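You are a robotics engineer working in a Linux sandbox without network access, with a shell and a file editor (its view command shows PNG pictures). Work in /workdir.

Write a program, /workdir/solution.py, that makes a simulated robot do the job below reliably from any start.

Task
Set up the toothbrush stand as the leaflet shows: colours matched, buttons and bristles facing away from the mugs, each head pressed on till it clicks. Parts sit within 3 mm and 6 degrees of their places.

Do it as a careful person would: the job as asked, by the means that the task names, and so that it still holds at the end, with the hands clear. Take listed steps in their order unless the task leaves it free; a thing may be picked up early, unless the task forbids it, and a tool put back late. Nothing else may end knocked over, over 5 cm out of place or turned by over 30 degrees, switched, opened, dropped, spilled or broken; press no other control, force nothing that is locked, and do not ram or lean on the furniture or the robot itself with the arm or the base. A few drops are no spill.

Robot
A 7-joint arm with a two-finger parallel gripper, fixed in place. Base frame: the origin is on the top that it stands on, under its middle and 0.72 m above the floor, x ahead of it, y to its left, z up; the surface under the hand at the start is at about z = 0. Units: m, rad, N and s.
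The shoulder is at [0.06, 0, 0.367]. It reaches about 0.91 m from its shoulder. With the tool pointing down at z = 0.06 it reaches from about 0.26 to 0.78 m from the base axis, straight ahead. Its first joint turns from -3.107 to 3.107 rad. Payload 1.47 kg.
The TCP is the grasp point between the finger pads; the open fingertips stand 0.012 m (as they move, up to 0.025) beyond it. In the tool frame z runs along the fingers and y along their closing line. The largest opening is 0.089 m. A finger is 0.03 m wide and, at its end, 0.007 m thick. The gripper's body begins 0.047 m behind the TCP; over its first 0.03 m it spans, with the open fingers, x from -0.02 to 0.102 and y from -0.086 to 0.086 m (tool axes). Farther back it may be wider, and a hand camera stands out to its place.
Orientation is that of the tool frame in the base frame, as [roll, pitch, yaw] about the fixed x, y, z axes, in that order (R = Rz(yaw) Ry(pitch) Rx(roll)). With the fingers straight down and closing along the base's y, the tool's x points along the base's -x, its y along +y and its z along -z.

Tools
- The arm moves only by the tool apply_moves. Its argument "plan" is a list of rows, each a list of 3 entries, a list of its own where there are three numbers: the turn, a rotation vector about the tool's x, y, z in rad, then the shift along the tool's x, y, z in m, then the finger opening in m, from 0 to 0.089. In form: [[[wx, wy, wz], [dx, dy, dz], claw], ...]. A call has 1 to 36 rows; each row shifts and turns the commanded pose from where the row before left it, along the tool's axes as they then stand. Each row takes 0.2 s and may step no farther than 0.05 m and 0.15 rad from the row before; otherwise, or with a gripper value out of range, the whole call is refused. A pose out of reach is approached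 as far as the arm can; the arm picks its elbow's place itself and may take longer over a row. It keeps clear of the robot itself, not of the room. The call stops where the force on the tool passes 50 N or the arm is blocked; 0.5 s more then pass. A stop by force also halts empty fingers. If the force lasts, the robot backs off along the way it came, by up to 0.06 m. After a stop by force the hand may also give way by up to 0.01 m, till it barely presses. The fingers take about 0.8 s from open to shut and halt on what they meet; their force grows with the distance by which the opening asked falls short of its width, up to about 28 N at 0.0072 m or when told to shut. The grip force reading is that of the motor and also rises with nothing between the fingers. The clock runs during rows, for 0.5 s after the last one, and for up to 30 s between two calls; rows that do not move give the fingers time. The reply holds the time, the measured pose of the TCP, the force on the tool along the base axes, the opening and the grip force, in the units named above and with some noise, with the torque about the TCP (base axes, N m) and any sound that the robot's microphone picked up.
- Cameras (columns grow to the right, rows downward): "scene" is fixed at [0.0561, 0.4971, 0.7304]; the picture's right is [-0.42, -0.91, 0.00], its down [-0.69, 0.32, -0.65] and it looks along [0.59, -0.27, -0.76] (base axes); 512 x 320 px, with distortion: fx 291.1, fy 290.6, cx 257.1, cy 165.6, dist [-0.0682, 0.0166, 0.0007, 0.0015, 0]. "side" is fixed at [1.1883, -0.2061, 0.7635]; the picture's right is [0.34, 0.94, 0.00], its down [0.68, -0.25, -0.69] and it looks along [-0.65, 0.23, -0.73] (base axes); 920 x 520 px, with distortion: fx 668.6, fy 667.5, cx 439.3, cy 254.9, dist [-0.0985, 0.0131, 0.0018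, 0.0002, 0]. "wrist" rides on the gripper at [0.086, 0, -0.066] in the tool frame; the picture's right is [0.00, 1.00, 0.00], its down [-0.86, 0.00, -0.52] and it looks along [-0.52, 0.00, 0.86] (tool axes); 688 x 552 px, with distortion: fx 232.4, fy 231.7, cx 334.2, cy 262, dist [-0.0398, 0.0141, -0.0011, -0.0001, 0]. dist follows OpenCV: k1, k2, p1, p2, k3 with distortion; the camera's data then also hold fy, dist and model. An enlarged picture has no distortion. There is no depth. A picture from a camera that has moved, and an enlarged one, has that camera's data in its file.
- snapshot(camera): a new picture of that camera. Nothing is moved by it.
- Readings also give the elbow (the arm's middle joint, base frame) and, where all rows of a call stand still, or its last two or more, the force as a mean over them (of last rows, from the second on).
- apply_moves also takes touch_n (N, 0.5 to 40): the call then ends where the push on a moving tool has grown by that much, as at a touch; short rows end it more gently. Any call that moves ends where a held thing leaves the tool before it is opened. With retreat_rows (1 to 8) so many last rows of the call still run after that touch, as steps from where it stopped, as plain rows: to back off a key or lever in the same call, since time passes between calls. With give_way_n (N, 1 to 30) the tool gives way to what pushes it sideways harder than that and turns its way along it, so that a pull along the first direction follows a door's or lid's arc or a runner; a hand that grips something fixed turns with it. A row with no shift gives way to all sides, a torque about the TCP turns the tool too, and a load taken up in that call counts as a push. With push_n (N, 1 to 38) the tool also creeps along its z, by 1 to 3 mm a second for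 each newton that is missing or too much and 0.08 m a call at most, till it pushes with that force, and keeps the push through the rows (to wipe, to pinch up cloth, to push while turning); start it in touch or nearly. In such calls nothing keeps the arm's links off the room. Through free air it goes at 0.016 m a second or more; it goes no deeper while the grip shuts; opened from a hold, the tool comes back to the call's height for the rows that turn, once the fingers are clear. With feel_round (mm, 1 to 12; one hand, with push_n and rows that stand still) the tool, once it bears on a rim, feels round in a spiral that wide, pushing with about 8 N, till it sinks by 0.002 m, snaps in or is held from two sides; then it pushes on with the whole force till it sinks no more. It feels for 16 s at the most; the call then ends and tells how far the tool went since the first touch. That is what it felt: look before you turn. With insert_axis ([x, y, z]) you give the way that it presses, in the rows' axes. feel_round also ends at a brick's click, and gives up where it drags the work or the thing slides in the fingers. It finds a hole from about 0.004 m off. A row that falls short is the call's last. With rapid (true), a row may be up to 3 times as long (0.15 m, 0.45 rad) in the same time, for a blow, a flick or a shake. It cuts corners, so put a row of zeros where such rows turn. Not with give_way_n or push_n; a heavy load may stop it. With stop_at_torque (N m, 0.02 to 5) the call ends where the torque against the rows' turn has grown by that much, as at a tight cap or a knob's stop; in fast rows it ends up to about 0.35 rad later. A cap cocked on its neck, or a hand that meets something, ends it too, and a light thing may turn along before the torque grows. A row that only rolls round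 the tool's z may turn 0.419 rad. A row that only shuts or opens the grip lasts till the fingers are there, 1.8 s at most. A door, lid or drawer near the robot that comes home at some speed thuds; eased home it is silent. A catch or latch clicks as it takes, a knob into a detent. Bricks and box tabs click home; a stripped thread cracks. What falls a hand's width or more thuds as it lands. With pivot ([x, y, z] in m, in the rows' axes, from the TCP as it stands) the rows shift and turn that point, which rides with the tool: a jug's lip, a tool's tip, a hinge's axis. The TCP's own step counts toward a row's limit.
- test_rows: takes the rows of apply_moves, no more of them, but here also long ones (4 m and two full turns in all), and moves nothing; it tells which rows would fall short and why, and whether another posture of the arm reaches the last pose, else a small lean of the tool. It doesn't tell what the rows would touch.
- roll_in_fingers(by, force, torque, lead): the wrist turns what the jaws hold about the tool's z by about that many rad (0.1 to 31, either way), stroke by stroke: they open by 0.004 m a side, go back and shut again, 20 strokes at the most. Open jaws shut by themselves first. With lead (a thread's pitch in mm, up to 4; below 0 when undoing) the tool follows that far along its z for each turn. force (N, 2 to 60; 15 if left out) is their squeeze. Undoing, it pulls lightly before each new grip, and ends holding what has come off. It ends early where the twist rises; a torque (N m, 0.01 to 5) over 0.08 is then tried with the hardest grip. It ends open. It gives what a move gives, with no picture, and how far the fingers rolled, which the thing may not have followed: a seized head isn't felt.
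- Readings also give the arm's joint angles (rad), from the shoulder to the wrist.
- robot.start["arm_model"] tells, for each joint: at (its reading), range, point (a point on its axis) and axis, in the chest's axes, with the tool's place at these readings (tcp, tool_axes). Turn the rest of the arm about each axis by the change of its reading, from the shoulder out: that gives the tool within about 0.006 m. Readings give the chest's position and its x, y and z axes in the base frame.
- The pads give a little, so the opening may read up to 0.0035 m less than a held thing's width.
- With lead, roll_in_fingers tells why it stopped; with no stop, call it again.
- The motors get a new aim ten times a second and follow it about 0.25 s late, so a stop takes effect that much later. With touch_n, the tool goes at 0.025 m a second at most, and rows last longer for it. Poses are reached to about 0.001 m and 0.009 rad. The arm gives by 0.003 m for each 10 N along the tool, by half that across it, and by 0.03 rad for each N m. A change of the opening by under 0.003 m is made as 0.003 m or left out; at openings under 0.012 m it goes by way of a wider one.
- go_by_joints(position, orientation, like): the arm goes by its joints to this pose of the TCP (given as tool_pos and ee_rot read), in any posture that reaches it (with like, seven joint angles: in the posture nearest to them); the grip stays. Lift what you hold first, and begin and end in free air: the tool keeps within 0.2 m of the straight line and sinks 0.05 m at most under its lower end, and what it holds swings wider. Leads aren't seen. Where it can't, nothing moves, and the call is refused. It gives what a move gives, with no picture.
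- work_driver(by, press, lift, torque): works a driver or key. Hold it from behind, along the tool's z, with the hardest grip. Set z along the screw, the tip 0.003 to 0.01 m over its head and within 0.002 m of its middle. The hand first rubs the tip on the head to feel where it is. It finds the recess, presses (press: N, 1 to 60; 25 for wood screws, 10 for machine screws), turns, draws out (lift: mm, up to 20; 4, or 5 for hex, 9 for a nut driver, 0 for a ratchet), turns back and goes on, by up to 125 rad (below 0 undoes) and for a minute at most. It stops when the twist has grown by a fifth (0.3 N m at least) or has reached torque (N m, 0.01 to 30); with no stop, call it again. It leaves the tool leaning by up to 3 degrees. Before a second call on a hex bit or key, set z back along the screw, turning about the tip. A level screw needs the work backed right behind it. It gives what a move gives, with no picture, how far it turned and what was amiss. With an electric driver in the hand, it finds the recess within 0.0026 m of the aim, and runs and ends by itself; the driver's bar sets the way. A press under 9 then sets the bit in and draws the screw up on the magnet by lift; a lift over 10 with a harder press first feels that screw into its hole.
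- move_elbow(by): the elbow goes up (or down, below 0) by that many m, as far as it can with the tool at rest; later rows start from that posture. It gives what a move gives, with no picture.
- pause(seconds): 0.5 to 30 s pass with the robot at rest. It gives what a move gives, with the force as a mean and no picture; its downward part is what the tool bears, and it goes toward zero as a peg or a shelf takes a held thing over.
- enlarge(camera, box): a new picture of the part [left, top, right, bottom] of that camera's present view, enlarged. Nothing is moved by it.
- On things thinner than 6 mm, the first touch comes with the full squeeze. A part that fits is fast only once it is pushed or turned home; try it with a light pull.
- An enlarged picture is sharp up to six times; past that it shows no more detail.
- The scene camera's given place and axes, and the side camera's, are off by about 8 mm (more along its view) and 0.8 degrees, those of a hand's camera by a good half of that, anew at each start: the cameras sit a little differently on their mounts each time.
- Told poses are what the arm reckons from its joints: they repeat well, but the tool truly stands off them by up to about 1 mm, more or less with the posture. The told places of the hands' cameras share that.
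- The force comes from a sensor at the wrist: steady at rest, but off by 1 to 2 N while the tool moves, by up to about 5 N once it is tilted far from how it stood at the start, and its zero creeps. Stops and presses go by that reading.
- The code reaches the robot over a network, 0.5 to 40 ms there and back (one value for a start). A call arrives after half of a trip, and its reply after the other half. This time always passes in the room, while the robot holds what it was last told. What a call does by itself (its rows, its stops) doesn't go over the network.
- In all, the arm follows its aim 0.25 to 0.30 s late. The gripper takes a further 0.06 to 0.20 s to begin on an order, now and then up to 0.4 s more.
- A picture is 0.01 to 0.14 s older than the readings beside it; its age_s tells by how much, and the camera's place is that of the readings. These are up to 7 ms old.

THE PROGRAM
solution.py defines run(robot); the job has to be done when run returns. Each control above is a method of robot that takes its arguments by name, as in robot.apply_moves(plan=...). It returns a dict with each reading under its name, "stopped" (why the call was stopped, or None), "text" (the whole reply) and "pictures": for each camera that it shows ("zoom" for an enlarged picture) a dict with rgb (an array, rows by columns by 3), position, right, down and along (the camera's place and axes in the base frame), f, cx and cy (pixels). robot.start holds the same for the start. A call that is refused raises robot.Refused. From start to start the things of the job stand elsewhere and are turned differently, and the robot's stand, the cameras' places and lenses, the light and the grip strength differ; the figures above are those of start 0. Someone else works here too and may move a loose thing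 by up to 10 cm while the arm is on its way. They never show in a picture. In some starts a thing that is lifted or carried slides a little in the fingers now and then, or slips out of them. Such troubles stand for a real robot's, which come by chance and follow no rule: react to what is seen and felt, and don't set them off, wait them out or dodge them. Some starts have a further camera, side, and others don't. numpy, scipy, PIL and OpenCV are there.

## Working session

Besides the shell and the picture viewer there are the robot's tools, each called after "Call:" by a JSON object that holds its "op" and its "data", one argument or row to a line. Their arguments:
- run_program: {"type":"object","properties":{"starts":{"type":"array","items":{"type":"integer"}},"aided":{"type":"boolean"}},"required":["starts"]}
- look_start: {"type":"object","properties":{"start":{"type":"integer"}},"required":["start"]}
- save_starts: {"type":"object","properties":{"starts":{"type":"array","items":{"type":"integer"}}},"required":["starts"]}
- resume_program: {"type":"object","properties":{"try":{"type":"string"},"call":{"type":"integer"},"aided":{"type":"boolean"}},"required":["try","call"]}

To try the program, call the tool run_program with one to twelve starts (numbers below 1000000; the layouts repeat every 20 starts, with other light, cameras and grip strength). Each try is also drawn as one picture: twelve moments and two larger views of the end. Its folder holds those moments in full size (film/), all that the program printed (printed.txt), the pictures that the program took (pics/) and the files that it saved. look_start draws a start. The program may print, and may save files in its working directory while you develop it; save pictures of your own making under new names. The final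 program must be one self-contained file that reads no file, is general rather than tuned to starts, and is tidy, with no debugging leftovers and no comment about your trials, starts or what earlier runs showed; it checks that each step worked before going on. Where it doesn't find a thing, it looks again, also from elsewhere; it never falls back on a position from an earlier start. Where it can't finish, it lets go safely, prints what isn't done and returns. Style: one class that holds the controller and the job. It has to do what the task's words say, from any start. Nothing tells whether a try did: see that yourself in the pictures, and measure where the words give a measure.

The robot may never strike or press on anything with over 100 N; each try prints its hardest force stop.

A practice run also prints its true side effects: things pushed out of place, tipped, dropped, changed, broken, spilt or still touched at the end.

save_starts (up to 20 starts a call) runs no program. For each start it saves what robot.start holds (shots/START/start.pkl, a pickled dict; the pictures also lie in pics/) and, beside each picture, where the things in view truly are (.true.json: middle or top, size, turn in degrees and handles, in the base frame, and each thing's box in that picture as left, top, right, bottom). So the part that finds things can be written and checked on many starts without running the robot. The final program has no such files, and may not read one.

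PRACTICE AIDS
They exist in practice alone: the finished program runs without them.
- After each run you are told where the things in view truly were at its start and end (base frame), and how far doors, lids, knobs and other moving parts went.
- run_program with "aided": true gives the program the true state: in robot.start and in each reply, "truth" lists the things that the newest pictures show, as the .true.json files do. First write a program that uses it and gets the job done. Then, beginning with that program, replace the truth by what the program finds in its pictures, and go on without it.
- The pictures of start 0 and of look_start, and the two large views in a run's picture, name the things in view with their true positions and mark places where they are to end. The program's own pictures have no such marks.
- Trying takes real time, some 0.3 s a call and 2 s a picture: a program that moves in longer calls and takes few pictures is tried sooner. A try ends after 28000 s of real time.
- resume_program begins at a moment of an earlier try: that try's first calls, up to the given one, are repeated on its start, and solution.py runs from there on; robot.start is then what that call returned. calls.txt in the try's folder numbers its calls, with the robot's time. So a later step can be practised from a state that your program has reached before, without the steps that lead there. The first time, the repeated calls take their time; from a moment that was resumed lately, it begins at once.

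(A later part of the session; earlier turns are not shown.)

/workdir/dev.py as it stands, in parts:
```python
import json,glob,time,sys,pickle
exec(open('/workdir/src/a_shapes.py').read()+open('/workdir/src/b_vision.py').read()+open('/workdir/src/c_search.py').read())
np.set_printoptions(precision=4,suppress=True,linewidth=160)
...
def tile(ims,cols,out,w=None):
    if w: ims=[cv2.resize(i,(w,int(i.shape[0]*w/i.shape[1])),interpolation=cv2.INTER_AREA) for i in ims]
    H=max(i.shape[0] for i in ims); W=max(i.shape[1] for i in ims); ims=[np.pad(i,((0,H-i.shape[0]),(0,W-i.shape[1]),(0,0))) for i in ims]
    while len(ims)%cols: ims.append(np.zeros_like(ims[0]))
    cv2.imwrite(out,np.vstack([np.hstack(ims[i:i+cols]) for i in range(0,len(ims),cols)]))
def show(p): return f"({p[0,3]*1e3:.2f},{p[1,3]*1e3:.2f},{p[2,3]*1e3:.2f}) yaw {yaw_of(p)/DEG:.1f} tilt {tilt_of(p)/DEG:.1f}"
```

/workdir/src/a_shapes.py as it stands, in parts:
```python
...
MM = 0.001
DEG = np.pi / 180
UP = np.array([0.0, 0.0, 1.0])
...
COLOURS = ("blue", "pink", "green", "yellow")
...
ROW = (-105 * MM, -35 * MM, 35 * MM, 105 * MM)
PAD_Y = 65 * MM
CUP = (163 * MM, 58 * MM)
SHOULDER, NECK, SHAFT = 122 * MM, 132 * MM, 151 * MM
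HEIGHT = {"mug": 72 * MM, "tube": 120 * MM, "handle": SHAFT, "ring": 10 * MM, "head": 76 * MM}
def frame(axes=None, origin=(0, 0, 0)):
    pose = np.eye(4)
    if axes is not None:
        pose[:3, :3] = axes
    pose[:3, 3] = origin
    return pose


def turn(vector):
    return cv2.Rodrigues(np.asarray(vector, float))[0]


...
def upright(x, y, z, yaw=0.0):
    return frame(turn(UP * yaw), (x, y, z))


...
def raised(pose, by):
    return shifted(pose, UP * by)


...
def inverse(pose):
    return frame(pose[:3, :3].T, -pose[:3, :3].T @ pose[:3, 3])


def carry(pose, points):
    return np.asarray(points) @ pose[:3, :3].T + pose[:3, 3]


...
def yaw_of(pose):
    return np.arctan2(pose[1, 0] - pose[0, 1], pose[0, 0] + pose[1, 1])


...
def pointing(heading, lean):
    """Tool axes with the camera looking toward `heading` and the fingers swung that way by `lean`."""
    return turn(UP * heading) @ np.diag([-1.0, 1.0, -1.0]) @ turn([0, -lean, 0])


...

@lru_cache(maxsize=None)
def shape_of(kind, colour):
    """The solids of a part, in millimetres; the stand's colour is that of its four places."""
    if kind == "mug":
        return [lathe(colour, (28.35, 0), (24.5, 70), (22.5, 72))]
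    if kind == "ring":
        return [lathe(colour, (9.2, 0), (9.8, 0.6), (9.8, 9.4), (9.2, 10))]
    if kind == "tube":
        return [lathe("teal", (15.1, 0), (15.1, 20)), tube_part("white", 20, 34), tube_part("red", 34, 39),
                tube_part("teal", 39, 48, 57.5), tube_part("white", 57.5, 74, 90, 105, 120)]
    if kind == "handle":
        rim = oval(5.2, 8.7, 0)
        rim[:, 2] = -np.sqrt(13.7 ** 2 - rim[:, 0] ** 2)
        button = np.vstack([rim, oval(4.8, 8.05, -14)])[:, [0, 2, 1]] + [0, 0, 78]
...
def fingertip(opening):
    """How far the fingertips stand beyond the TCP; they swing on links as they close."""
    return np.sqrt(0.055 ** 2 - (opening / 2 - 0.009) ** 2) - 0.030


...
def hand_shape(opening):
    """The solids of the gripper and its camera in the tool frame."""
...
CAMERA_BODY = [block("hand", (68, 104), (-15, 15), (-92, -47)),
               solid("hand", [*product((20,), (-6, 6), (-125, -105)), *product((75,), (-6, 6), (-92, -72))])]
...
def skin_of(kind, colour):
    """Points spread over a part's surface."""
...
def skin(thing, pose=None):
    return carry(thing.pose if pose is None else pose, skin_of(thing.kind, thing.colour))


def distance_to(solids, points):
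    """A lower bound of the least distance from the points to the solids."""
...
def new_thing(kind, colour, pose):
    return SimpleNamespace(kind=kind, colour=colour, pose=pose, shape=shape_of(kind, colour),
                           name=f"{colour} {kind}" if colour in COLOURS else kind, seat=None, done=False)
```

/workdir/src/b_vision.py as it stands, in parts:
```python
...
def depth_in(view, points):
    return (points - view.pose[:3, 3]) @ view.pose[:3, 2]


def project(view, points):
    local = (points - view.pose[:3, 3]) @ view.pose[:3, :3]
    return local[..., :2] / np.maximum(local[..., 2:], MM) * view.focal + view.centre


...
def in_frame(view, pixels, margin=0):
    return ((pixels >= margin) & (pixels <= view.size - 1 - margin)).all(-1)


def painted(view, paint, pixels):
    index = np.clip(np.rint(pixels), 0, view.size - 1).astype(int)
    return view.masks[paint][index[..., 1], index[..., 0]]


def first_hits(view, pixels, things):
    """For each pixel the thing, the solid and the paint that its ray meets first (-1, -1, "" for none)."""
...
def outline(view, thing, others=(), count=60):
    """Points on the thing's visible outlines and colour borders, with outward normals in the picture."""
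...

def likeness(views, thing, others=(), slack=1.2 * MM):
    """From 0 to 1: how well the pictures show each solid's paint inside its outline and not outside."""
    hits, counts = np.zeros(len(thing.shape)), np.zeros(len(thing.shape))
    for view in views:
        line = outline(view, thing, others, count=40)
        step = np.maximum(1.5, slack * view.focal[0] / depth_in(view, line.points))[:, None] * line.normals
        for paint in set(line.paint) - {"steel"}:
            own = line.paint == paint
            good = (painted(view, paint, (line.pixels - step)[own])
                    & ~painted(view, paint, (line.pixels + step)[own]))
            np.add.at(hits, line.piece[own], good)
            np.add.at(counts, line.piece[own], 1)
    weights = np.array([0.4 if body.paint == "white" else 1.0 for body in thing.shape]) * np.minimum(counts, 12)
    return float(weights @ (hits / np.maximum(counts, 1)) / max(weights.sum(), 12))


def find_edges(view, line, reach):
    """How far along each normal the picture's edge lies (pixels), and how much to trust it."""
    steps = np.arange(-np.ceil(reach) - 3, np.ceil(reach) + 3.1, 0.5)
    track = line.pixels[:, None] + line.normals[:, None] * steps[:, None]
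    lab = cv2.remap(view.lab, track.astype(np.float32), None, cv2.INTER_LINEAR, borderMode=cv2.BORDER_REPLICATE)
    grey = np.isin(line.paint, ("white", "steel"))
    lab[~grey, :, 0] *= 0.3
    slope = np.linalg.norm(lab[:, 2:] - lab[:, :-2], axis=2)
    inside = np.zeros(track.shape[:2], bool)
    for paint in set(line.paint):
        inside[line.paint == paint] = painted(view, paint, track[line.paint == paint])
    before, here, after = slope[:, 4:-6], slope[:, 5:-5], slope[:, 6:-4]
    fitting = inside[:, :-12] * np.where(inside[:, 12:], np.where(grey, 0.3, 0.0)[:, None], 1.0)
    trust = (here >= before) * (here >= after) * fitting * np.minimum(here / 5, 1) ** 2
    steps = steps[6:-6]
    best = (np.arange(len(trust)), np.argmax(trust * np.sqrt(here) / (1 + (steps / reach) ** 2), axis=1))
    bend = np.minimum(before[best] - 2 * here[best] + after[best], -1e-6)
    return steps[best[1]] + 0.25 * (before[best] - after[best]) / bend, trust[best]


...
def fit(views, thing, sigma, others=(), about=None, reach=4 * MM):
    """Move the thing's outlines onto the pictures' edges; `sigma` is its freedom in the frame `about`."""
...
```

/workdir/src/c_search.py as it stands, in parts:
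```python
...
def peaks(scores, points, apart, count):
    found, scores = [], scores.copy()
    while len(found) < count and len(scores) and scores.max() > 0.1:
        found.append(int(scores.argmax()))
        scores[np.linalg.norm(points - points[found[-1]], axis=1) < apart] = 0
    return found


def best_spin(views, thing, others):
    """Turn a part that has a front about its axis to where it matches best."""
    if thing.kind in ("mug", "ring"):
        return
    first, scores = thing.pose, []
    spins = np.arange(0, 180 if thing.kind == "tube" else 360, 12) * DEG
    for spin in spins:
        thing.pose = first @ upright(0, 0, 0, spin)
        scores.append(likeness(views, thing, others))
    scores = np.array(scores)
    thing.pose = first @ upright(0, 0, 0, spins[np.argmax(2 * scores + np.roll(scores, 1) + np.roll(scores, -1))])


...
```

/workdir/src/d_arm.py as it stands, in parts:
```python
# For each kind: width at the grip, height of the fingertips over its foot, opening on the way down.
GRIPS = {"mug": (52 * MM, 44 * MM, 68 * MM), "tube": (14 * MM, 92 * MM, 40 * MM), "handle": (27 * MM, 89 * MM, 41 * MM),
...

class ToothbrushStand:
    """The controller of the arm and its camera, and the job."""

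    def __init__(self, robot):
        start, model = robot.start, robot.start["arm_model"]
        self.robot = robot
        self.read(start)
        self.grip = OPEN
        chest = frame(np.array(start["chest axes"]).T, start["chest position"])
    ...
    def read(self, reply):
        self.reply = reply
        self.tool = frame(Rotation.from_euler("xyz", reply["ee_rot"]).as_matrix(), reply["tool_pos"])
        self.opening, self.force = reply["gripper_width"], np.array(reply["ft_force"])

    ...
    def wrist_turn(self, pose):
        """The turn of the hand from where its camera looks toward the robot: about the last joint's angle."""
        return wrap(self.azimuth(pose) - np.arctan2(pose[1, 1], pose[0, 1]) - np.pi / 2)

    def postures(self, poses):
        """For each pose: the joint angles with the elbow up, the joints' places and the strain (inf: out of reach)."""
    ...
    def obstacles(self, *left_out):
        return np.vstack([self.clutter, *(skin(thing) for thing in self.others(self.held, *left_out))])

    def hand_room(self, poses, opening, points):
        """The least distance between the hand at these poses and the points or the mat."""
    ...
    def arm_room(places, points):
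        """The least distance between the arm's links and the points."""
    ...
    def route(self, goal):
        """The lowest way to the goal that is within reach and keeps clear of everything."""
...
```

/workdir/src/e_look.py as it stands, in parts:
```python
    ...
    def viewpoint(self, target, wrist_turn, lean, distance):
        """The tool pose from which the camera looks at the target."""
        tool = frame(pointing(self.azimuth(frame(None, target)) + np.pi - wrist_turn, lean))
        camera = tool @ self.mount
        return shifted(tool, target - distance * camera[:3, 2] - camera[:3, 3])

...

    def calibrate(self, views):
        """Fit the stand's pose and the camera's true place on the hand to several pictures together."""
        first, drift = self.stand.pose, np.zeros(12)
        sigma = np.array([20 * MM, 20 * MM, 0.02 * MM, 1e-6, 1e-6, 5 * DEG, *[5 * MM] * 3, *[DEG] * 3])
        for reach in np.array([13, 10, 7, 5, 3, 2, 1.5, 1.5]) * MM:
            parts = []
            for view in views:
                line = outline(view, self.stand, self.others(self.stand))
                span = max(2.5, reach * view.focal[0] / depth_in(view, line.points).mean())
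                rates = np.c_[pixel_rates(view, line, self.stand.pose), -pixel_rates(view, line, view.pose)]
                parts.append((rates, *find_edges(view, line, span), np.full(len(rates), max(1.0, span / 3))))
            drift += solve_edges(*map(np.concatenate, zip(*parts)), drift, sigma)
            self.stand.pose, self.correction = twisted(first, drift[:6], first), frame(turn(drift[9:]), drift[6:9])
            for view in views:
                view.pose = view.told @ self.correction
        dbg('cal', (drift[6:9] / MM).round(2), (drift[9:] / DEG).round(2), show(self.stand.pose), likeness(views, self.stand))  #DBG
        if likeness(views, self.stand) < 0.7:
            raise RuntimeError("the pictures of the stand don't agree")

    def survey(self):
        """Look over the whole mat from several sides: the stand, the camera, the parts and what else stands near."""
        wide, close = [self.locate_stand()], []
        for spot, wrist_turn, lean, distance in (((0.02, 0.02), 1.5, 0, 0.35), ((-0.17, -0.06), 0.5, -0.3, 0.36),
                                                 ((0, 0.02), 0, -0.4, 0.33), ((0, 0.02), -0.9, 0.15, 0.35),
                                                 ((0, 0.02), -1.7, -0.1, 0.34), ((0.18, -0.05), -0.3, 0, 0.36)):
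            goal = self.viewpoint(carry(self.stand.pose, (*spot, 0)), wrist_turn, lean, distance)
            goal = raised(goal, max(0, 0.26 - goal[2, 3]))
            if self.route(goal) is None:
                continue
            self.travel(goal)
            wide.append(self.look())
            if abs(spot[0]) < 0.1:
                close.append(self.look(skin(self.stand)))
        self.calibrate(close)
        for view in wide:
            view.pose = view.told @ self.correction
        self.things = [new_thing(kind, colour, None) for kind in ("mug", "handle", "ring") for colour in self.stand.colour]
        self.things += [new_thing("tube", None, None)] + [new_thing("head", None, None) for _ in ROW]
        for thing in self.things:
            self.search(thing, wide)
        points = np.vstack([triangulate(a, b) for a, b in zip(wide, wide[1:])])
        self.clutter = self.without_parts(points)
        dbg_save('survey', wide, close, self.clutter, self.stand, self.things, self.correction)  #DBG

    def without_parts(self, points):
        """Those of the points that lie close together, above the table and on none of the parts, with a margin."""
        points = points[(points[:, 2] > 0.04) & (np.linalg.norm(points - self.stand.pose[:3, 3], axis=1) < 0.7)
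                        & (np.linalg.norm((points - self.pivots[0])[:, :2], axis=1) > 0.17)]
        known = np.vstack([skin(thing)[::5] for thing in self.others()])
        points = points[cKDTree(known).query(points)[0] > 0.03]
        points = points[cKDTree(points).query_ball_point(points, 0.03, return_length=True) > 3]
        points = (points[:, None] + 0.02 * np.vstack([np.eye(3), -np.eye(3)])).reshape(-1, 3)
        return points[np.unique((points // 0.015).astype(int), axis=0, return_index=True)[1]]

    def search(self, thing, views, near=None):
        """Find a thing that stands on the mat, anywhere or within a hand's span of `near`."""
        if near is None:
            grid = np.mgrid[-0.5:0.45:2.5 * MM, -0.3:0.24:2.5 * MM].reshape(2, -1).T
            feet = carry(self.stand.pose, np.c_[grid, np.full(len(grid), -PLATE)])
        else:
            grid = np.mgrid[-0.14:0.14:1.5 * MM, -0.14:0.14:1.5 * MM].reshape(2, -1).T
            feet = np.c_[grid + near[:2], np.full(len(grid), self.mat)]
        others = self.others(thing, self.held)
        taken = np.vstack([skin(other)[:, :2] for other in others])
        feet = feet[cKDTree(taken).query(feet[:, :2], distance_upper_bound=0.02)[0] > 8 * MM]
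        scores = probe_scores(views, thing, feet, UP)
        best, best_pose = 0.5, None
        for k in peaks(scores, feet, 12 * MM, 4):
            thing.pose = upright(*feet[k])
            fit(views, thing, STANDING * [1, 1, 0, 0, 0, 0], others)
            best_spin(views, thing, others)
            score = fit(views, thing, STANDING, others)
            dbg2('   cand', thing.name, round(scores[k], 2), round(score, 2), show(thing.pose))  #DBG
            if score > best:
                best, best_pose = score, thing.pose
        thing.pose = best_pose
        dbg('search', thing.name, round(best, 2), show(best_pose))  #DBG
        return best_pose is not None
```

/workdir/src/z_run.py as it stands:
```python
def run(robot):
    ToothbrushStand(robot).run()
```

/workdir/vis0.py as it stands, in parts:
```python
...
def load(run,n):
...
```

View /workdir/v/o.png

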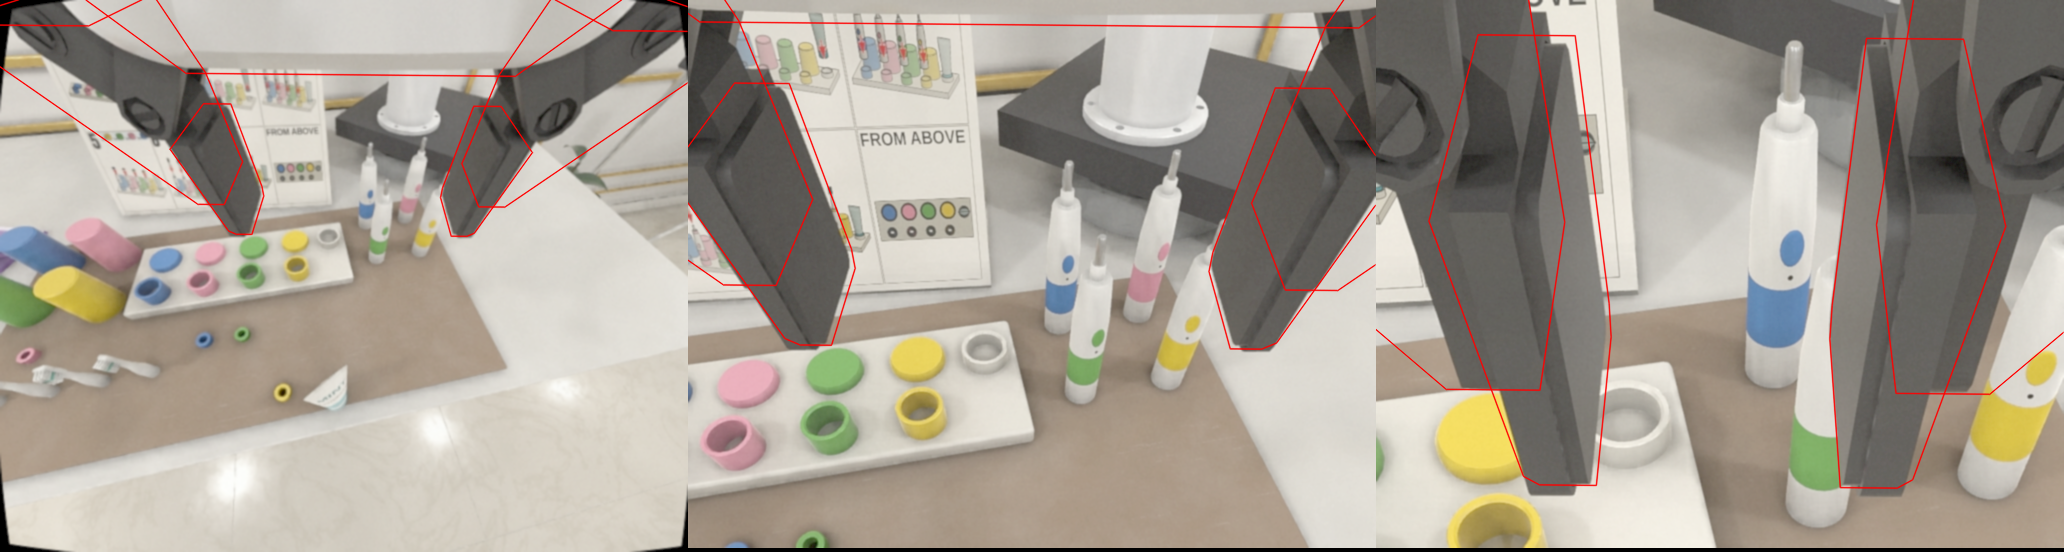

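```bash
cd /workdir; cat > t5.py <<'E'
from dev import *
import matplotlib; matplotlib.use('Agg'); import matplotlib.pyplot as plt
fig,ax=plt.subplots(2,3,figsize=(16,8))
for i,s in enumerate((0,3,18)):
    S=pickle.load(open(f'runs/007_start{s}/survey.pkl','rb'))
    st=S[3].pose; C=carry(inverse(st),S[2])
    ax[0,i].scatter(C[:,0],C[:,1],c=C[:,2],s=4); ax[1,i].scatter(C[:,1],C[:,2],s=4)
    for t in S[4]:
        if t.pose is not None:
            p=(inverse(st)@t.pose)[:3,3]; ax[0,i].plot(p[0],p[1],'r.')
            if t.kind in('handle','head'): print(s,t.name,(p*1e3).round(0))
    b=carry(inverse(st),[0,0,0]); ax[0,i].plot(b[0],b[1],'ko'); print('base',b,len(C))
    ax[0,i].axis('equal'); ax[1,i].axis('equal')
plt.savefig('v/o.png',dpi=80)
E
python3 t5.py
```

```text
Traceback (most recent call last):
  File "/workdir/t5.py", line 2, in <module>
    import matplotlib; matplotlib.use('Agg'); import matplotlib.pyplot as plt
    ^^^^^^^^^^^^^^^^^
ModuleNotFoundError: No module named 'matplotlib'
```

View /workdir/v/o.png

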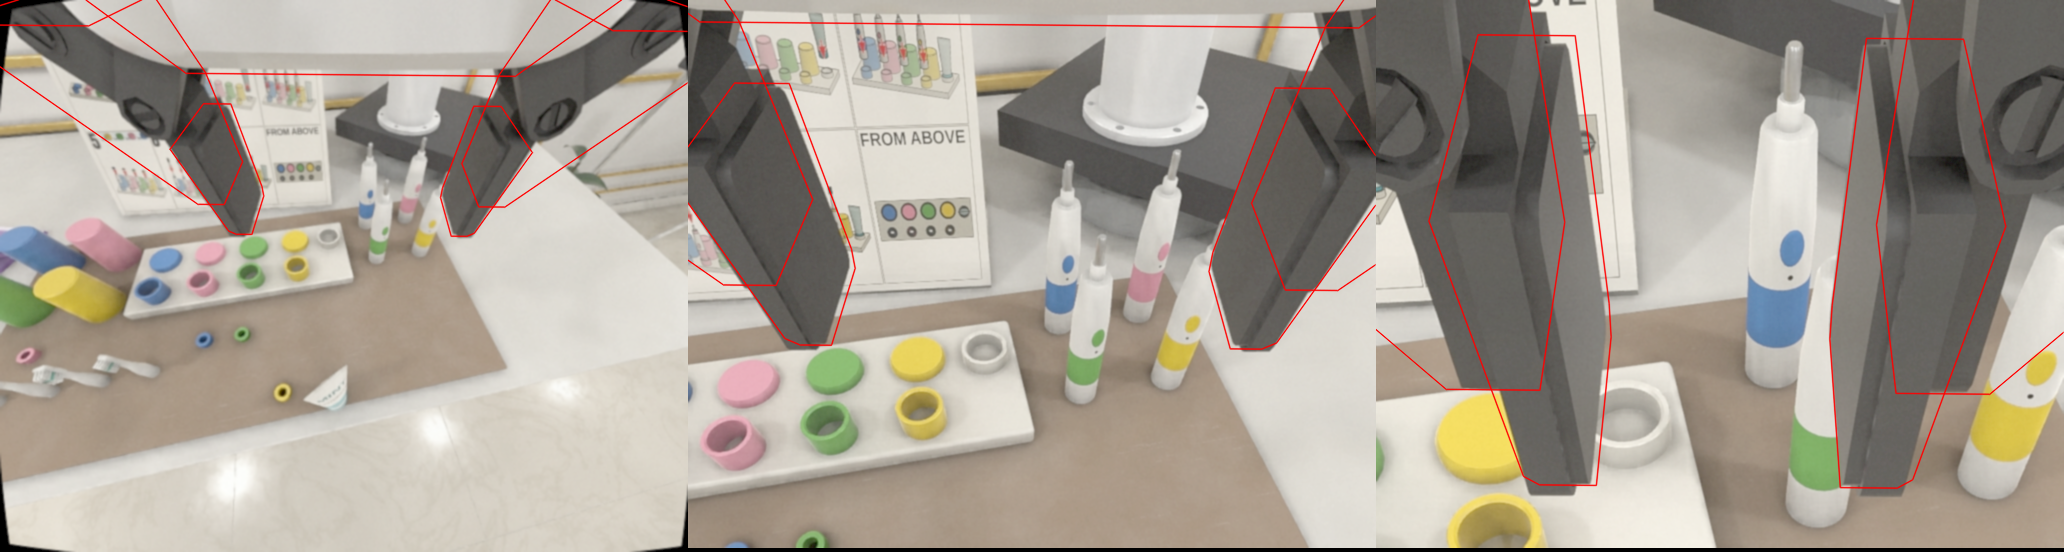

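```bash
cd /workdir; cat > t5.py <<'E'
from dev import *
ims=[]
for i,s in enumerate((0,3,18)):
    S=pickle.load(open(f'runs/007_start{s}/survey.pkl','rb'))
    st=S[3].pose; C=carry(inverse(st),S[2])
    im=np.full((600,500,3),255,np.uint8)
    P=lambda x,y:(int(250+x*400),int(220-y*400)); Q=lambda y,z:(int(200+y*400),int(590-z*400))
    for c in C: cv2.circle(im,P(c[0],c[1]),1,(255-int(c[2]*700),0,int(c[2]*700)),-1); cv2.circle(im,Q(c[1],c[2]),1,(0,0,0),-1)
    for t in S[4]:
        if t.pose is not None:
            p=(inverse(st)@t.pose)[:3,3]; cv2.circle(im,P(p[0],p[1]),4,(0,160,0),-1)
            if t.kind in('handle','head'): print(s,t.name,(p*1e3).round(0))
    cv2.rectangle(im,P(-.145,-.025),P(.189,.101),(0,0,0))
    b=carry(inverse(st),[0,0,0]); cv2.circle(im,P(b[0],b[1]),20,(0,0,0)); print('base',b,len(C))
    ims.append(im)
tile(ims,3,'v/o.png')
E
python3 t5.py
```

```text
0 blue handle [240. 103. -18.]
0 pink handle [321. 103. -18.]
0 green handle [240.  17. -18.]
0 yellow handle [320.  18. -18.]
0 head [-100. -113.  -18.]
0 head [-160. -113.  -18.]
0 head [-220. -112.  -18.]
base [ 0.4109  0.3253 -0.026 ] 450
3 blue handle [240. 103. -18.]
3 pink handle [320. 103. -18.]
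3 green handle [240.  18. -18.]
3 yellow handle [320.  18. -18.]
base [ 0.404  0.333 -0.026] 323
18 blue handle [240. 103. -18.]
18 pink handle [321. 103. -18.]
18 green handle [240.  17. -18.]
18 yellow handle [320.  17. -18.]
18 head [-100. -113.  -18.]
base [ 0.5117  0.222  -0.026 ] 293
```

View /workdir/v/o.png

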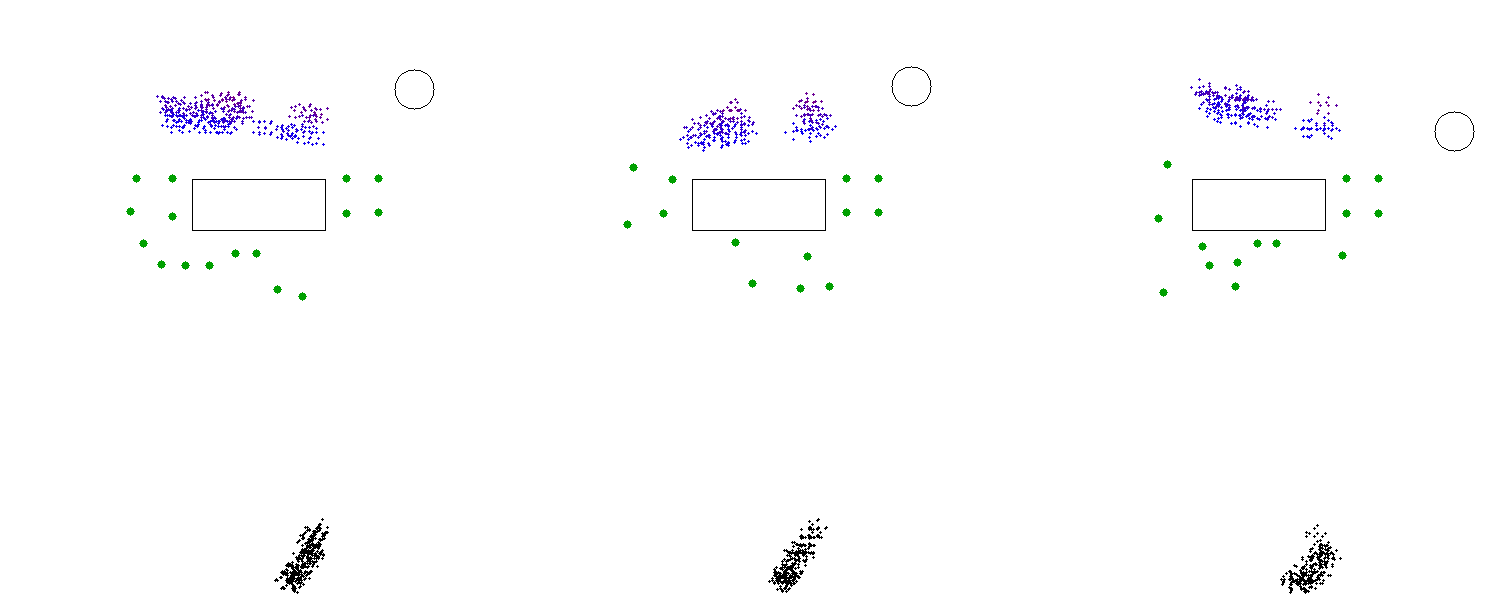

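```bash
cd /workdir; python3 - <<'E'
import re
s=open('src/b_vision.py').read()
a=s.index('def likeness('); b=s.index('def find_edges')
s=s[:a]+'''def tally(views, thing, others=(), slack=1.2 * MM):
    """For each solid: how many outline points show its paint inside and not outside, and how many were tried."""
    hits, counts = np.zeros(len(thing.shape)), np.zeros(len(thing.shape))
    for view in views:
        line = outline(view, thing, others, count=40)
        step = np.maximum(1.5, slack * view.focal[0] / depth_in(view, line.points))[:, None] * line.normals
        for paint in set(line.paint) - {"steel"}:
            own = line.paint == paint
            good = (painted(view, paint, (line.pixels - step)[own])
                    & ~painted(view, paint, (line.pixels + step)[own]))
            np.add.at(hits, line.piece[own], good)
            np.add.at(counts, line.piece[own], 1)
    return hits, counts


def likeness(views, thing, others=()):
    """From 0 to 1: how well the thing's outlines match the pictures."""
    hits, counts = tally(views, thing, others)
    weights = np.array([0.4 if body.paint == "white" else 1.0 for body in thing.shape]) * np.minimum(counts, 12)
    return float(weights @ (hits / np.maximum(counts, 1)) / max(weights.sum(), 12))


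def is_gone(view, thing, others):
    """Whether the picture shows the thing's place well, and other colours there than the thing's."""
    points = skin(thing)
    pixels = project(view, points[::len(points) // 120 + 1])
    pixels = pixels[in_frame(view, pixels, 12)]
    if len(pixels) < 20 or depth_in(view, points).min() < 30 * MM:
        return False
    which, _, paints = first_hits(view, pixels, [thing, *view.hand, *others])
    marks = [mark for paint in set(paints[which == 0]) - {"red"}
             for mark in painted(view, paint, pixels[(which == 0) & (paints == paint)])]
    return len(marks) >= 20 and np.mean(marks) < 0.35


'''+s[b:]
open('src/b_vision.py','w').write(s)

s=open('src/c_search.py').read()
s=s.replace('''        scores.append(likeness(views, thing, others))
''','''        hits, counts = tally(views, thing, others)
        scores.append(hits.sum() - 0.3 * counts.sum())
''')
s+='''def sheet_through(points):
    """Points over the whole of the flat, upright sheet that most of these lie on: the leaflet."""
    if len(points) < 8:
        return np.empty((0, 3))
    trios = points[np.random.default_rng(0).integers(len(points), size=(300, 3))]
    normals = np.cross(trios[:, 1] - trios[:, 0], trios[:, 2] - trios[:, 0])
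    gaps = np.einsum("ijk,ik->ij", points - trios[:, :1], normals)
    points = points[max(abs(gaps) < 6 * MM * np.linalg.norm(normals, axis=1, keepdims=True), key=np.sum)]
    if len(points) < 8 or np.ptp(points[:, 2]) < 0.04:
        return np.empty((0, 3))
    middle = points.mean(0)
    normal = np.linalg.svd(points - middle, full_matrices=False)[2][2]
    if abs(normal[2]) > 0.7:
        return np.empty((0, 3))
    across = np.cross(normal, UP) / np.linalg.norm(normal[:2])
    rise = np.cross(across, normal) / np.linalg.norm(normal[:2])
    sides = (points - middle) @ across
    return np.array([middle + side * across + (z - middle[2]) * rise
                     for side in np.arange(sides.min() - 0.04, sides.max() + 0.05, 0.012)
                     for z in np.arange(0, points[:, 2].max() + 0.13, 0.012)])


'''
open('src/c_search.py','w').write(s)

s=open('src/d_arm.py').read()
a=s.index('# For each kind: width'); b=s.index('class ToothbrushStand')
s='''# For each kind: width at the grip, height of the grip's middle, its distance from the fingertips, opening before.
GRIPS = {"mug": (52 * MM, 56 * MM, 12 * MM, 68 * MM), "tube": (23 * MM, 74 * MM, 12 * MM, 44 * MM),
         "handle": (27 * MM, 97 * MM, 10 * MM, 41 * MM), "ring": (19.6 * MM, 6 * MM, 4 * MM, 32 * MM),
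         "head": (14.4 * MM, 16 * MM, 6 * MM, 33 * MM)}
# How far above its seat a part's foot first meets what takes it.
ENTRY = {"mug": 8 * MM, "tube": 14 * MM, "handle": 22 * MM, "ring": SHAFT - SHOULDER, "head": SHAFT - NECK}
# How far a pose may be off, in shifts and turns: for a part on the mat, a part in its seat and the stand.
STANDING = np.array([5 * MM, 5 * MM, 0, 0, 0, 20 * DEG])
SEATED = np.array([0.7 * MM, 0.7 * MM, 0.5 * MM, 1.5 * DEG, 1.5 * DEG, 8 * DEG])
STEADY = np.array([MM, MM, 0.6 * MM, 0.1 * DEG, 0.1 * DEG, 0.3 * DEG])
STILL = [[0.0] * 3, [0.0] * 3]


def grasp_on(kind, heading, lean):
    """The tool's pose in the frame of a part that it holds."""
    width, height, depth, _ = GRIPS[kind]
    aside = np.clip(-20 * MM * lean, -6 * MM, 6 * MM) if kind == "ring" else 0
    height = max(height, 2 * MM + depth * np.cos(lean) + (13 * MM - abs(aside)) * abs(np.sin(lean)))
    return frame(pointing(heading, lean), UP * height) @ frame(None, (aside, 0, depth - fingertip(width)))


'''+s[b:]
open('src/d_arm.py','w').write(s)

s=open('src/e_look.py').read()
s=s.replace('''        points = (points[:, None] + 0.02 * np.vstack([np.eye(3), -np.eye(3)])).reshape(-1, 3)
        return points[np.unique((points // 0.015).astype(int), axis=0, return_index=True)[1]]
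''','''        return np.vstack([points, sheet_through(points)])
''').replace("above the table and on none of the parts, with a margin.","above the table and on none of the parts, and the leaflet.")
s=s.replace('''        best, best_pose = 0.5, None''','''        best, best_pose = 0.8, None''').replace('''            score = fit(views, thing, STANDING, others)
''','''            score = scores[k] + fit(views, thing, STANDING, others)
''').replace("peaks(scores, feet, 12 * MM, 4)","peaks(scores, feet, 12 * MM, 3)")
s=s.replace('''        self.calibrate(close)
''','''        self.calibrate(close, 3 * MM)
''').replace("def calibrate(self, views):","def calibrate(self, views, doubt):").replace("20 * MM, 20 * MM, 0.02 * MM,","20 * MM, 20 * MM, doubt,")
open('src/e_look.py','w').write(s)
E
cat > src/f_plan.py <<'E'
    # Planning

    def seats(self, thing):
        """The places that a part may go to, each with its pose."""
        def on_stand(x, y):
            return self.stand.pose @ frame(None, (x, y, 0))

        if thing.kind == "tube":
            return {"cup": on_stand(*CUP)}
        if thing.kind in ("mug", "handle"):
            return {thing.colour: on_stand(ROW[self.stand.colour.index(thing.colour)], PAD_Y * (thing.kind == "mug"))}
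        taken = [other.seat for other in self.things if other.kind == thing.kind and other is not thing]
        seats = {}
        for colour in [thing.seat or thing.colour] if thing.seat or thing.colour else self.stand.colour:
            handle = self.part("handle", colour)
            if handle.done and colour not in taken and (thing.kind == "ring" or self.part("ring", colour).done):
                pose = handle.pose @ frame(None, UP * (SHOULDER if thing.kind == "ring" else NECK))
                seats[colour] = pose @ upright(0, 0, 0, yaw_of(self.stand.pose) - yaw_of(pose))
        return seats

    def part(self, kind, colour):
        return next(thing for thing in self.things if (thing.kind, thing.colour) == (kind, colour))

    def grasps(self, thing):
        """The grasps on an upright part, each with a cost for how awkward it is."""
        headings = {"tube": (0, 180), "handle": range(30, 151, 10)}.get(thing.kind, range(0, 360, 15))
        width, points = GRIPS[thing.kind][0], skin_of(thing.kind, thing.colour)
        for heading, lean in product(np.array(headings) * DEG, np.arange(-0.6, 0.61, 0.1)):
            grasp = grasp_on(thing.kind, heading, lean)
            cost = 4 * lean ** 2 + (0.3 * np.cos(heading) ** 2 if thing.kind in ("handle", "head") else 0)
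            if distance_to(hand_shape(width)[:2] + CAMERA_BODY, carry(inverse(grasp), points)) > MM:
                yield cost, grasp

    def reach_costs(self, poses, rise):
        """For each pose, the arm's strain there and `rise` above, and the places of its joints."""
        _, places, strain = self.postures([*poses, *(raised(pose, rise) for pose in poses)])
        return strain.reshape(2, -1).max(0), places[:len(poses)]

    def room_cost(self, pose, places, opening, points):
        room = min(self.hand_room([pose, raised(pose, 0.03)], opening, points),
                   self.arm_room(places[None], points) - 10 * MM)
        return 3 * max(0, 1 - room / (14 * MM)) ** 2 if room > 2 * MM else np.inf

    def plan(self, thing, seats):
        """The cheapest way to take the part and set it on one of the seats, or None."""
        width, _, _, wide = GRIPS[thing.kind]
        spins = {"mug": range(0, 360, 15), "ring": range(0, 360, 15), "tube": (0, 180)}.get(thing.kind, (0,))
        points = self.obstacles(thing)
        costs, grasps = map(np.array, zip(*self.grasps(thing)))
        strain, places = self.reach_costs(thing.pose @ grasps, self.hover(thing))
        picks = [(cost + self.room_cost(thing.pose @ grasp, joints, wide, points), grasp)
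                 for cost, grasp, joints in zip(costs + strain, grasps, places) if cost < 6]
        best = None
        for cost, grasp in sorted(picks, key=lambda pick: pick[0]):
            if not np.isfinite(cost) or best and cost >= best.cost:
                break
            options = [(seat, spin * DEG) for seat in seats for spin in spins]
            goals = [seats[seat] @ upright(0, 0, 0, spin) @ grasp for seat, spin in options]
            strain, places = self.reach_costs(goals, ENTRY[thing.kind] + 0.02)
            turns = [0.05 * abs(self.wrist_turn(goal) - self.wrist_turn(thing.pose @ grasp)) for goal in goals]
            for (seat, spin), goal, joints, total in zip(options, goals, places, cost + strain + turns):
                if total < (best.cost if best else np.inf):
                    below = self.part("handle", seat) if thing.kind in ("ring", "head") else None
                    near = self.obstacles(thing, below, below and self.part("ring", seat)) if below else points
                    total += self.room_cost(goal, joints, width + 8 * MM, near)
                    if total < (best.cost if best else np.inf):
                        best = SimpleNamespace(thing=thing, grasp=grasp, seat=seat, spin=spin, cost=total)
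        return best

    @staticmethod
    def hover(thing):
        """How far above its grasp the open fingers are clear of the part."""
        _, height, depth, _ = GRIPS[thing.kind]
        return max(HEIGHT[thing.kind] - height + depth + 0.022, 0.045)

E
cat > mklay.py <<'E'
from dev import *
L={}
for s in range(20):
    seen={}; heads=[]
    for f in glob.glob(f'shots/{s}/pics/*.true.json'):
        for t in json.load(open(f))['things']:
            seen[(t['name'],tuple(t['centre']))]=t
    T=list(seen.values())
    H={t['name'].split()[0]:np.array(t['centre'][:2]) for t in T if 'handle' in t['name']}
    ref={'blue':(240,103),'pink':(320,103),'green':(240,17.5),'yellow':(320,17.5)}
    A=np.array([ref[c] for c in H])*MM; B=np.array(list(H.values()))
    a=(A-A.mean(0))@[1,1j]; b=(B-B.mean(0))@[1,1j]; yaw=np.angle((b*a.conj()).sum())
    R=turn(UP*yaw)[:2,:2]; o=B.mean(0)-R@A.mean(0); st=upright(*o,0.026,yaw)
    things=[]
    for t in T:
        n=t['name']; kind='mug' if 'mug' in n else 'handle' if 'handle' in n else 'ring' if 'ring' in n else 'tube' if 'paste' in n else 'head' if 'head' in n else None
        if kind in (None,): print(s,n); continue
        if kind=='head': heads.append((carry(inverse(st),t['centre'])[:2]*1e3).round()); continue
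        things.append((kind,n.split()[0] if kind!='tube' else None,upright(*t['centre'][:2],0.008,t['yaw']*DEG)))
    for x,y in ((-100,-17),(-160,14),(-220,-14),(-280,21)): things.append(('head',None,st@upright(x*MM,-0.113,-0.018,y*DEG)))
    L[s]=(st,things); print(s,show(st),len(things),len(H),sorted(map(list,heads)))
pickle.dump(L,open('layouts.pkl','wb'))
E
python3 mklay.py | sed 's/np.float64//g'
```

```text
0 (520.95,-58.88,26.00) yaw 134.8 tilt 0.0 17 4 [[(-279.0), (-116.0)], [(-220.0), (-116.0)], [(-159.0), (-116.0)]]
1 (520.95,-58.88,26.00) yaw 134.8 tilt 0.0 17 4 [[(-279.0), (-116.0)], [(-220.0), (-116.0)], [(-159.0), (-116.0)]]
2 (327.75,-310.00,26.00) yaw 90.0 tilt 0.0 17 4 [[(-279.0), (-114.0)], [(-221.0), (-114.0)], [(-160.0), (-114.0)]]
3 (327.75,-410.00,26.00) yaw 90.0 tilt 0.0 17 4 [[(-279.0), (-114.0)], [(-221.0), (-114.0)], [(-160.0), (-114.0)]]
4 (521.59,12.61,26.00) yaw 135.0 tilt 0.0 17 4 [[(-279.0), (-114.0)], [(-220.0), (-114.0)], [(-159.0), (-114.0)]]
5 (486.09,48.11,26.00) yaw 135.0 tilt 0.0 17 4 [[(-279.0), (-114.0)], [(-221.0), (-114.0)], [(-160.0), (-114.0)]]
6 (486.09,-22.89,26.00) yaw 135.0 tilt 0.0 17 4 [[(-279.0), (-115.0)], [(-221.0), (-114.0)], [(-160.0), (-114.0)]]
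7 (520.95,-58.88,26.00) yaw 134.8 tilt 0.0 17 4 [[(-279.0), (-116.0)], [(-220.0), (-116.0)], [(-159.0), (-116.0)]]
8 (486.09,-22.89,26.00) yaw 135.0 tilt 0.0 17 4 [[(-279.0), (-115.0)], [(-221.0), (-114.0)], [(-160.0), (-114.0)]]
9 (520.95,-58.88,26.00) yaw 134.8 tilt 0.0 17 4 [[(-279.0), (-116.0)], [(-220.0), (-116.0)], [(-159.0), (-116.0)]]
10 (327.75,-310.00,26.00) yaw 90.0 tilt 0.0 17 4 [[(-279.0), (-114.0)], [(-220.0), (-114.0)], [(-160.0), (-114.0)]]
11 (486.09,48.11,26.00) yaw 135.0 tilt 0.0 17 4 [[(-279.0), (-114.0)], [(-221.0), (-114.0)], [(-160.0), (-114.0)]]
12 (557.09,-22.89,26.00) yaw 135.0 tilt 0.0 17 4 [[(-279.0), (-114.0)], [(-221.0), (-114.0)], [(-160.0), (-114.0)]]
13 (486.74,-92.39,26.00) yaw 135.2 tilt 0.0 17 4 [[(-280.0), (-112.0)], [(-221.0), (-113.0)], [(-160.0), (-113.0)]]
14 (486.09,-22.89,26.00) yaw 135.0 tilt 0.0 17 4 [[(-279.0), (-115.0)], [(-221.0), (-114.0)], [(-160.0), (-114.0)]]
15 (520.95,-129.88,26.00) yaw 134.8 tilt 0.0 17 4 [[(-278.0), (-117.0)], [(-220.0), (-116.0)], [(-159.0), (-116.0)]]
16 (557.75,-21.61,26.00) yaw 135.2 tilt 0.0 17 4 [[(-280.0), (-112.0)], [(-222.0), (-112.0)], [(-161.0), (-112.0)]]
17 (557.09,-22.89,26.00) yaw 135.0 tilt 0.0 17 4 [[(-279.0), (-114.0)], [(-221.0), (-114.0)], [(-160.0), (-114.0)]]
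18 (510.00,227.75,26.00) yaw 180.0 tilt 0.0 17 4 [[(-279.0), (-114.0)], [(-220.0), (-114.0)], [(-160.0), (-114.0)]]
19 (486.09,-22.89,26.00) yaw 135.0 tilt 0.0 17 4 [[(-279.0), (-115.0)], [(-221.0), (-114.0)], [(-160.0), (-114.0)]]
```

```bash
cd /workdir; cat > dry.py <<'E'
import sys,pickle,time
src=''.join(open(f).read() for f in sorted(__import__('glob').glob('/workdir/src/[a-y]_*.py')))
exec(''.join(l for l in src.splitlines(True) if '#DBG' not in l))
np.set_printoptions(precision=2,suppress=True,linewidth=160)
L=pickle.load(open('layouts.pkl','rb'))
def job(s):
    r=SimpleNamespace(start=pickle.load(open(f'shots/{s}/start.pkl','rb')))
    j=ToothbrushStand(r); st,things=L[s]
    j.stand=new_thing('stand',COLOURS,st); j.things=[new_thing(*t) for t in things]
    j.clutter=carry(st,[(x,0.21+z*0.5,z-0.026) for x in np.arange(-0.26,0.2,0.012) for z in np.arange(0,0.29,0.012)])
    j.tool=j.viewpoint(st[:3,3],0,0,0.35)
    return j
if __name__=='__main__':
  for s in map(int,sys.argv[1:]):
    j=job(s); t0=time.time(); out=[]
    for kind in ('mug','tube','handle','ring','head'):
        while True:
            todo=[t for t in j.things if t.kind==kind and not t.done]
            if not todo: break
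            plans=[p for p in (j.plan(t,j.seats(t)) for t in todo) if p]
            if not plans:
                out.append(f'!!NO PLAN {[(t.name,t.pose[:2,3].round(2).tolist()) for t in todo]}')
                for t in todo: t.seat,t.pose=list(j.seats(t).items())[0]; t.done=True
                break
            p=min(plans,key=lambda p:p.cost); t=p.thing; g=t.pose@p.grasp
            lean=-np.arcsin(p.grasp[2,0]); msg=f'{kind[:2]}{(t.colour or p.seat)[0]} c{p.cost:.1f} l{lean:.1f} h{(np.arctan2(p.grasp[1,1],p.grasp[0,1])/DEG-90)%360:.0f}'
            j.grip=j.opening=GRIPS[kind][3]
            h=raised(g,j.hover(t)); r=j.route(h); msg+='' if r else ' !ROUTE1'
            j.tool=h; seat=j.seats(t)[p.seat]@upright(0,0,0,p.spin); j.held=t; j.in_hand=inverse(p.grasp); j.opening=GRIPS[kind][0]
            j.tool=raised(g,0.03); h=raised(seat@p.grasp,ENTRY[kind]+0.02); r=j.route(h); msg+='' if r else ' !ROUTE2'
            j.held=None; t.pose=seat; t.done=True; t.seat=p.seat; j.tool=raised(seat@p.grasp,j.hover(t))
            out.append(msg)
    print(s,f'{time.time()-t0:.0f}s',' | '.join(out))
E
python3 dry.py 0 3 18
```

```text
0 50s mup c0.0 l-0.0 h30 | mub c0.0 l-0.0 h30 | muy c0.0 l0.1 h45 | mug c0.2 l-0.1 h165 | tuc c0.0 l0.1 h180 | hag c0.1 l0.1 h80 | hay c0.2 l0.1 h120 | hab c0.2 l0.2 h80 | hap c0.6 l0.3 h40 | rib c0.3 l-0.0 h135 | rig c0.3 l-0.0 h30 | riy c0.3 l-0.0 h120 | rip c0.5 l-0.2 h120 | hey c0.1 l-0.1 h75 | heb c0.1 l-0.0 h120 | heg c0.5 l-0.2 h345 | !!NO PLAN [('head', [0.8, -0.18])]
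3 51s mup c0.0 l-0.0 h300 | muy c0.1 l0.1 h135 | mub c0.1 l-0.1 h150 | mug c0.6 l-0.3 h285 | tuc c0.1 l0.1 h180 | hag c0.1 l0.1 h80 | hab c0.1 l0.1 h80 | hay c0.2 l0.1 h120 | hap c0.6 l0.3 h40 | rig c0.3 l-0.0 h0 | riy c0.3 l-0.0 h0 | rib c0.4 l0.1 h270 | rip c1.0 l0.4 h135 | hey c0.1 l-0.1 h75 | heb c0.1 l-0.0 h120 | hep c1.0 l-0.3 h345 | !!NO PLAN [('head', [0.44, -0.69])]
18 51s mup c0.0 l-0.0 h90 | mub c0.0 l-0.0 h45 | muy c0.2 l-0.1 h255 | mug c1.1 l-0.4 h285 | tuc c0.1 l0.1 h180 | hag c0.1 l0.1 h80 | hab c0.1 l0.1 h80 | hay c0.2 l0.1 h120 | hap c0.6 l0.3 h40 | rib c0.3 l-0.0 h255 | rip c0.8 l0.3 h345 | rig c1.0 l0.4 h105 | riy c1.3 l0.2 h315 | hey c0.1 l-0.1 h75 | heb c0.2 l-0.1 h45 | hep c0.9 l-0.3 h0 | !!NO PLAN [('head', [0.79, 0.34])]
```

```bash
cd /workdir; python3 - <<'E'
s=open('src/f_plan.py').read()
a=s.index('    def grasps(self'); b=s.index('    def reach_costs')
s=s[:a]+s[b:]
a=s.index('    def plan(self'); b=s.index('    @staticmethod')
s=s[:a]+'''    def plan(self, thing, seats):
        """The cheapest way to take the part and set it on one of the seats, or None."""
        width, _, _, wide = GRIPS[thing.kind]
        spins = {"mug": range(0, 360, 15), "ring": range(0, 360, 15), "tube": (0, 180)}.get(thing.kind, (0,))
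        options = list(product(seats, np.array(spins) * DEG))
        points = self.obstacles(thing)
        around = {seat: self.obstacles(thing, *self.beneath(thing, seat)) for seat in seats}
        costs, grasps = grasps_on(thing.kind, thing.colour)
        strain, places = self.reach_costs(thing.pose @ grasps, self.hover(thing))
        best = SimpleNamespace(thing=None, cost=12)
        for k in np.argsort(costs + strain):
            cost, pick = costs[k] + strain[k], thing.pose @ grasps[k]
            if cost < best.cost - 0.1:
                cost += self.room_cost(pick, places[k], wide, points)
            if cost >= best.cost - 0.1:
                continue
            goals = [seats[seat] @ upright(0, 0, 0, spin) @ grasps[k] for seat, spin in options]
            totals, joints = self.reach_costs(goals, ENTRY[thing.kind] + 0.02)
            totals += cost + np.array([0.05 * abs(self.wrist_turn(goal) - self.wrist_turn(pick)) for goal in goals])
            for i in np.argsort(totals):
                if totals[i] < best.cost:
                    seat, spin = options[i]
                    total = totals[i] + self.room_cost(goals[i], joints[i], width + 8 * MM, around[seat])
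                    if total < best.cost:
                        best = SimpleNamespace(thing=thing, grasp=grasps[k], seat=seat, spin=spin, cost=total)
        return best if best.thing else None

    def beneath(self, thing, seat):
        """The parts that a ring or a head sits on."""
        kinds = {"ring": ("handle",), "head": ("handle", "ring")}.get(thing.kind, ())
        return [self.part(kind, seat) for kind in kinds if seat in COLOURS]

'''+s[b:]
open('src/f_plan.py','w').write(s)
s=open('src/d_arm.py').read()
s=s.replace('''class ToothbrushStand:''','''@lru_cache(maxsize=None)
def grasps_on(kind, colour):
    """The grasps on an upright part, and a cost for how awkward each is."""
    headings = {"tube": (0, 180), "handle": range(30, 151, 10)}.get(kind, range(0, 360, 15))
    body, found = hand_shape(GRIPS[kind][0])[:2] + CAMERA_BODY, []
    for heading, lean in product(np.array(headings) * DEG, np.arange(-0.7, 0.71, 0.1)):
        grasp = grasp_on(kind, heading, lean)
        if distance_to(body, carry(inverse(grasp), skin_of(kind, colour))) > MM:
            found.append((4 * lean ** 2 + (0.3 * np.cos(heading) ** 2 if kind in ("handle", "head") else 0), grasp))
    return [np.array(column) for column in zip(*found)]


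class ToothbrushStand:''')
open('src/d_arm.py','w').write(s)
s=open('dry.py').read()
s=s.replace("p=min(plans,key=lambda p:p.cost)","p=(max if kind=='head' else min)(plans,key=lambda p:p.cost)")
open('dry.py','w').write(s)
E
python3 dry.py 0 3 18 12| sed 's/.*ri[a-z] c[^|]*|//'; cat > t6.py <<'E'
from dry import *
import cProfile
j=job(0)
cProfile.run("[j.plan(t,j.seats(t)) for t in j.things[:12] if t.kind in ('mug','handle')]; j.route(raised(j.things[0].pose@grasp_on('mug',0,0),0.05))",sort='tottime')
E
python3 t6.py | head -20
```

```text
 heb c1.0 l-0.3 h345 | hey c0.5 l-0.1 h0 | hep c0.2 l0.1 h135 | heg c0.2 l0.1 h135
 heb c3.1 l-0.4 h345 | hey c1.0 l-0.2 h0 | heg c0.1 l-0.0 h120 | hep c0.2 l-0.0 h315
 heg c0.7 l-0.2 h45 | heb c0.2 l0.1 h135 | hey c0.1 l-0.0 h60 | !!NO PLAN [('head', [0.79, 0.34])]
 heb c3.3 l-0.4 h345 | hey c2.2 l0.3 h165 | hep c0.2 l0.1 h135 | heg c0.2 l0.1 h135
         1332377 function calls in 2.289 seconds

   Ordered by: internal time

   ncalls  tottime  percall  cumtime  percall filename:lineno(function)
    50225    0.402    0.000    0.402    0.000 {method 'reduce' of 'numpy.ufunc' objects}
       39    0.374    0.010    0.866    0.022 <string>:653(postures)
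      780    0.182    0.000    0.189    0.000 _linalg.py:1689(svd)
     2347    0.170    0.000    0.531    0.000 <string>:209(distance_to)
       68    0.121    0.002    0.121    0.002 {method 'argsort' of 'numpy.ndarray' objects}
     9433    0.111    0.000    0.158    0.000 _index_tricks_impl.py:344(__getitem__)
       15    0.072    0.005    0.609    0.041 <string>:191(skin_of)
    10440    0.053    0.000    0.288    0.000 _linalg.py:2623(norm)
    17304    0.052    0.000    0.082    0.000 _stride_tricks_impl.py:340(_broadcast_to)
      780    0.043    0.000    0.050    0.000 _linalg.py:382(solve)
     2891    0.033    0.000    0.034    0.000 <string>:72(carry)
    12134    0.032    0.000    0.032    0.000 <string>:646(azimuth)
     5031    0.029    0.000    0.029    0.000 {Rodrigues}
    25956    0.023    0.000    0.111    0.000 _twodim_base_impl.py:1137(<genexpr>)
     5652    0.022    0.000    0.025    0.000 numeric.py:910(outer)
```

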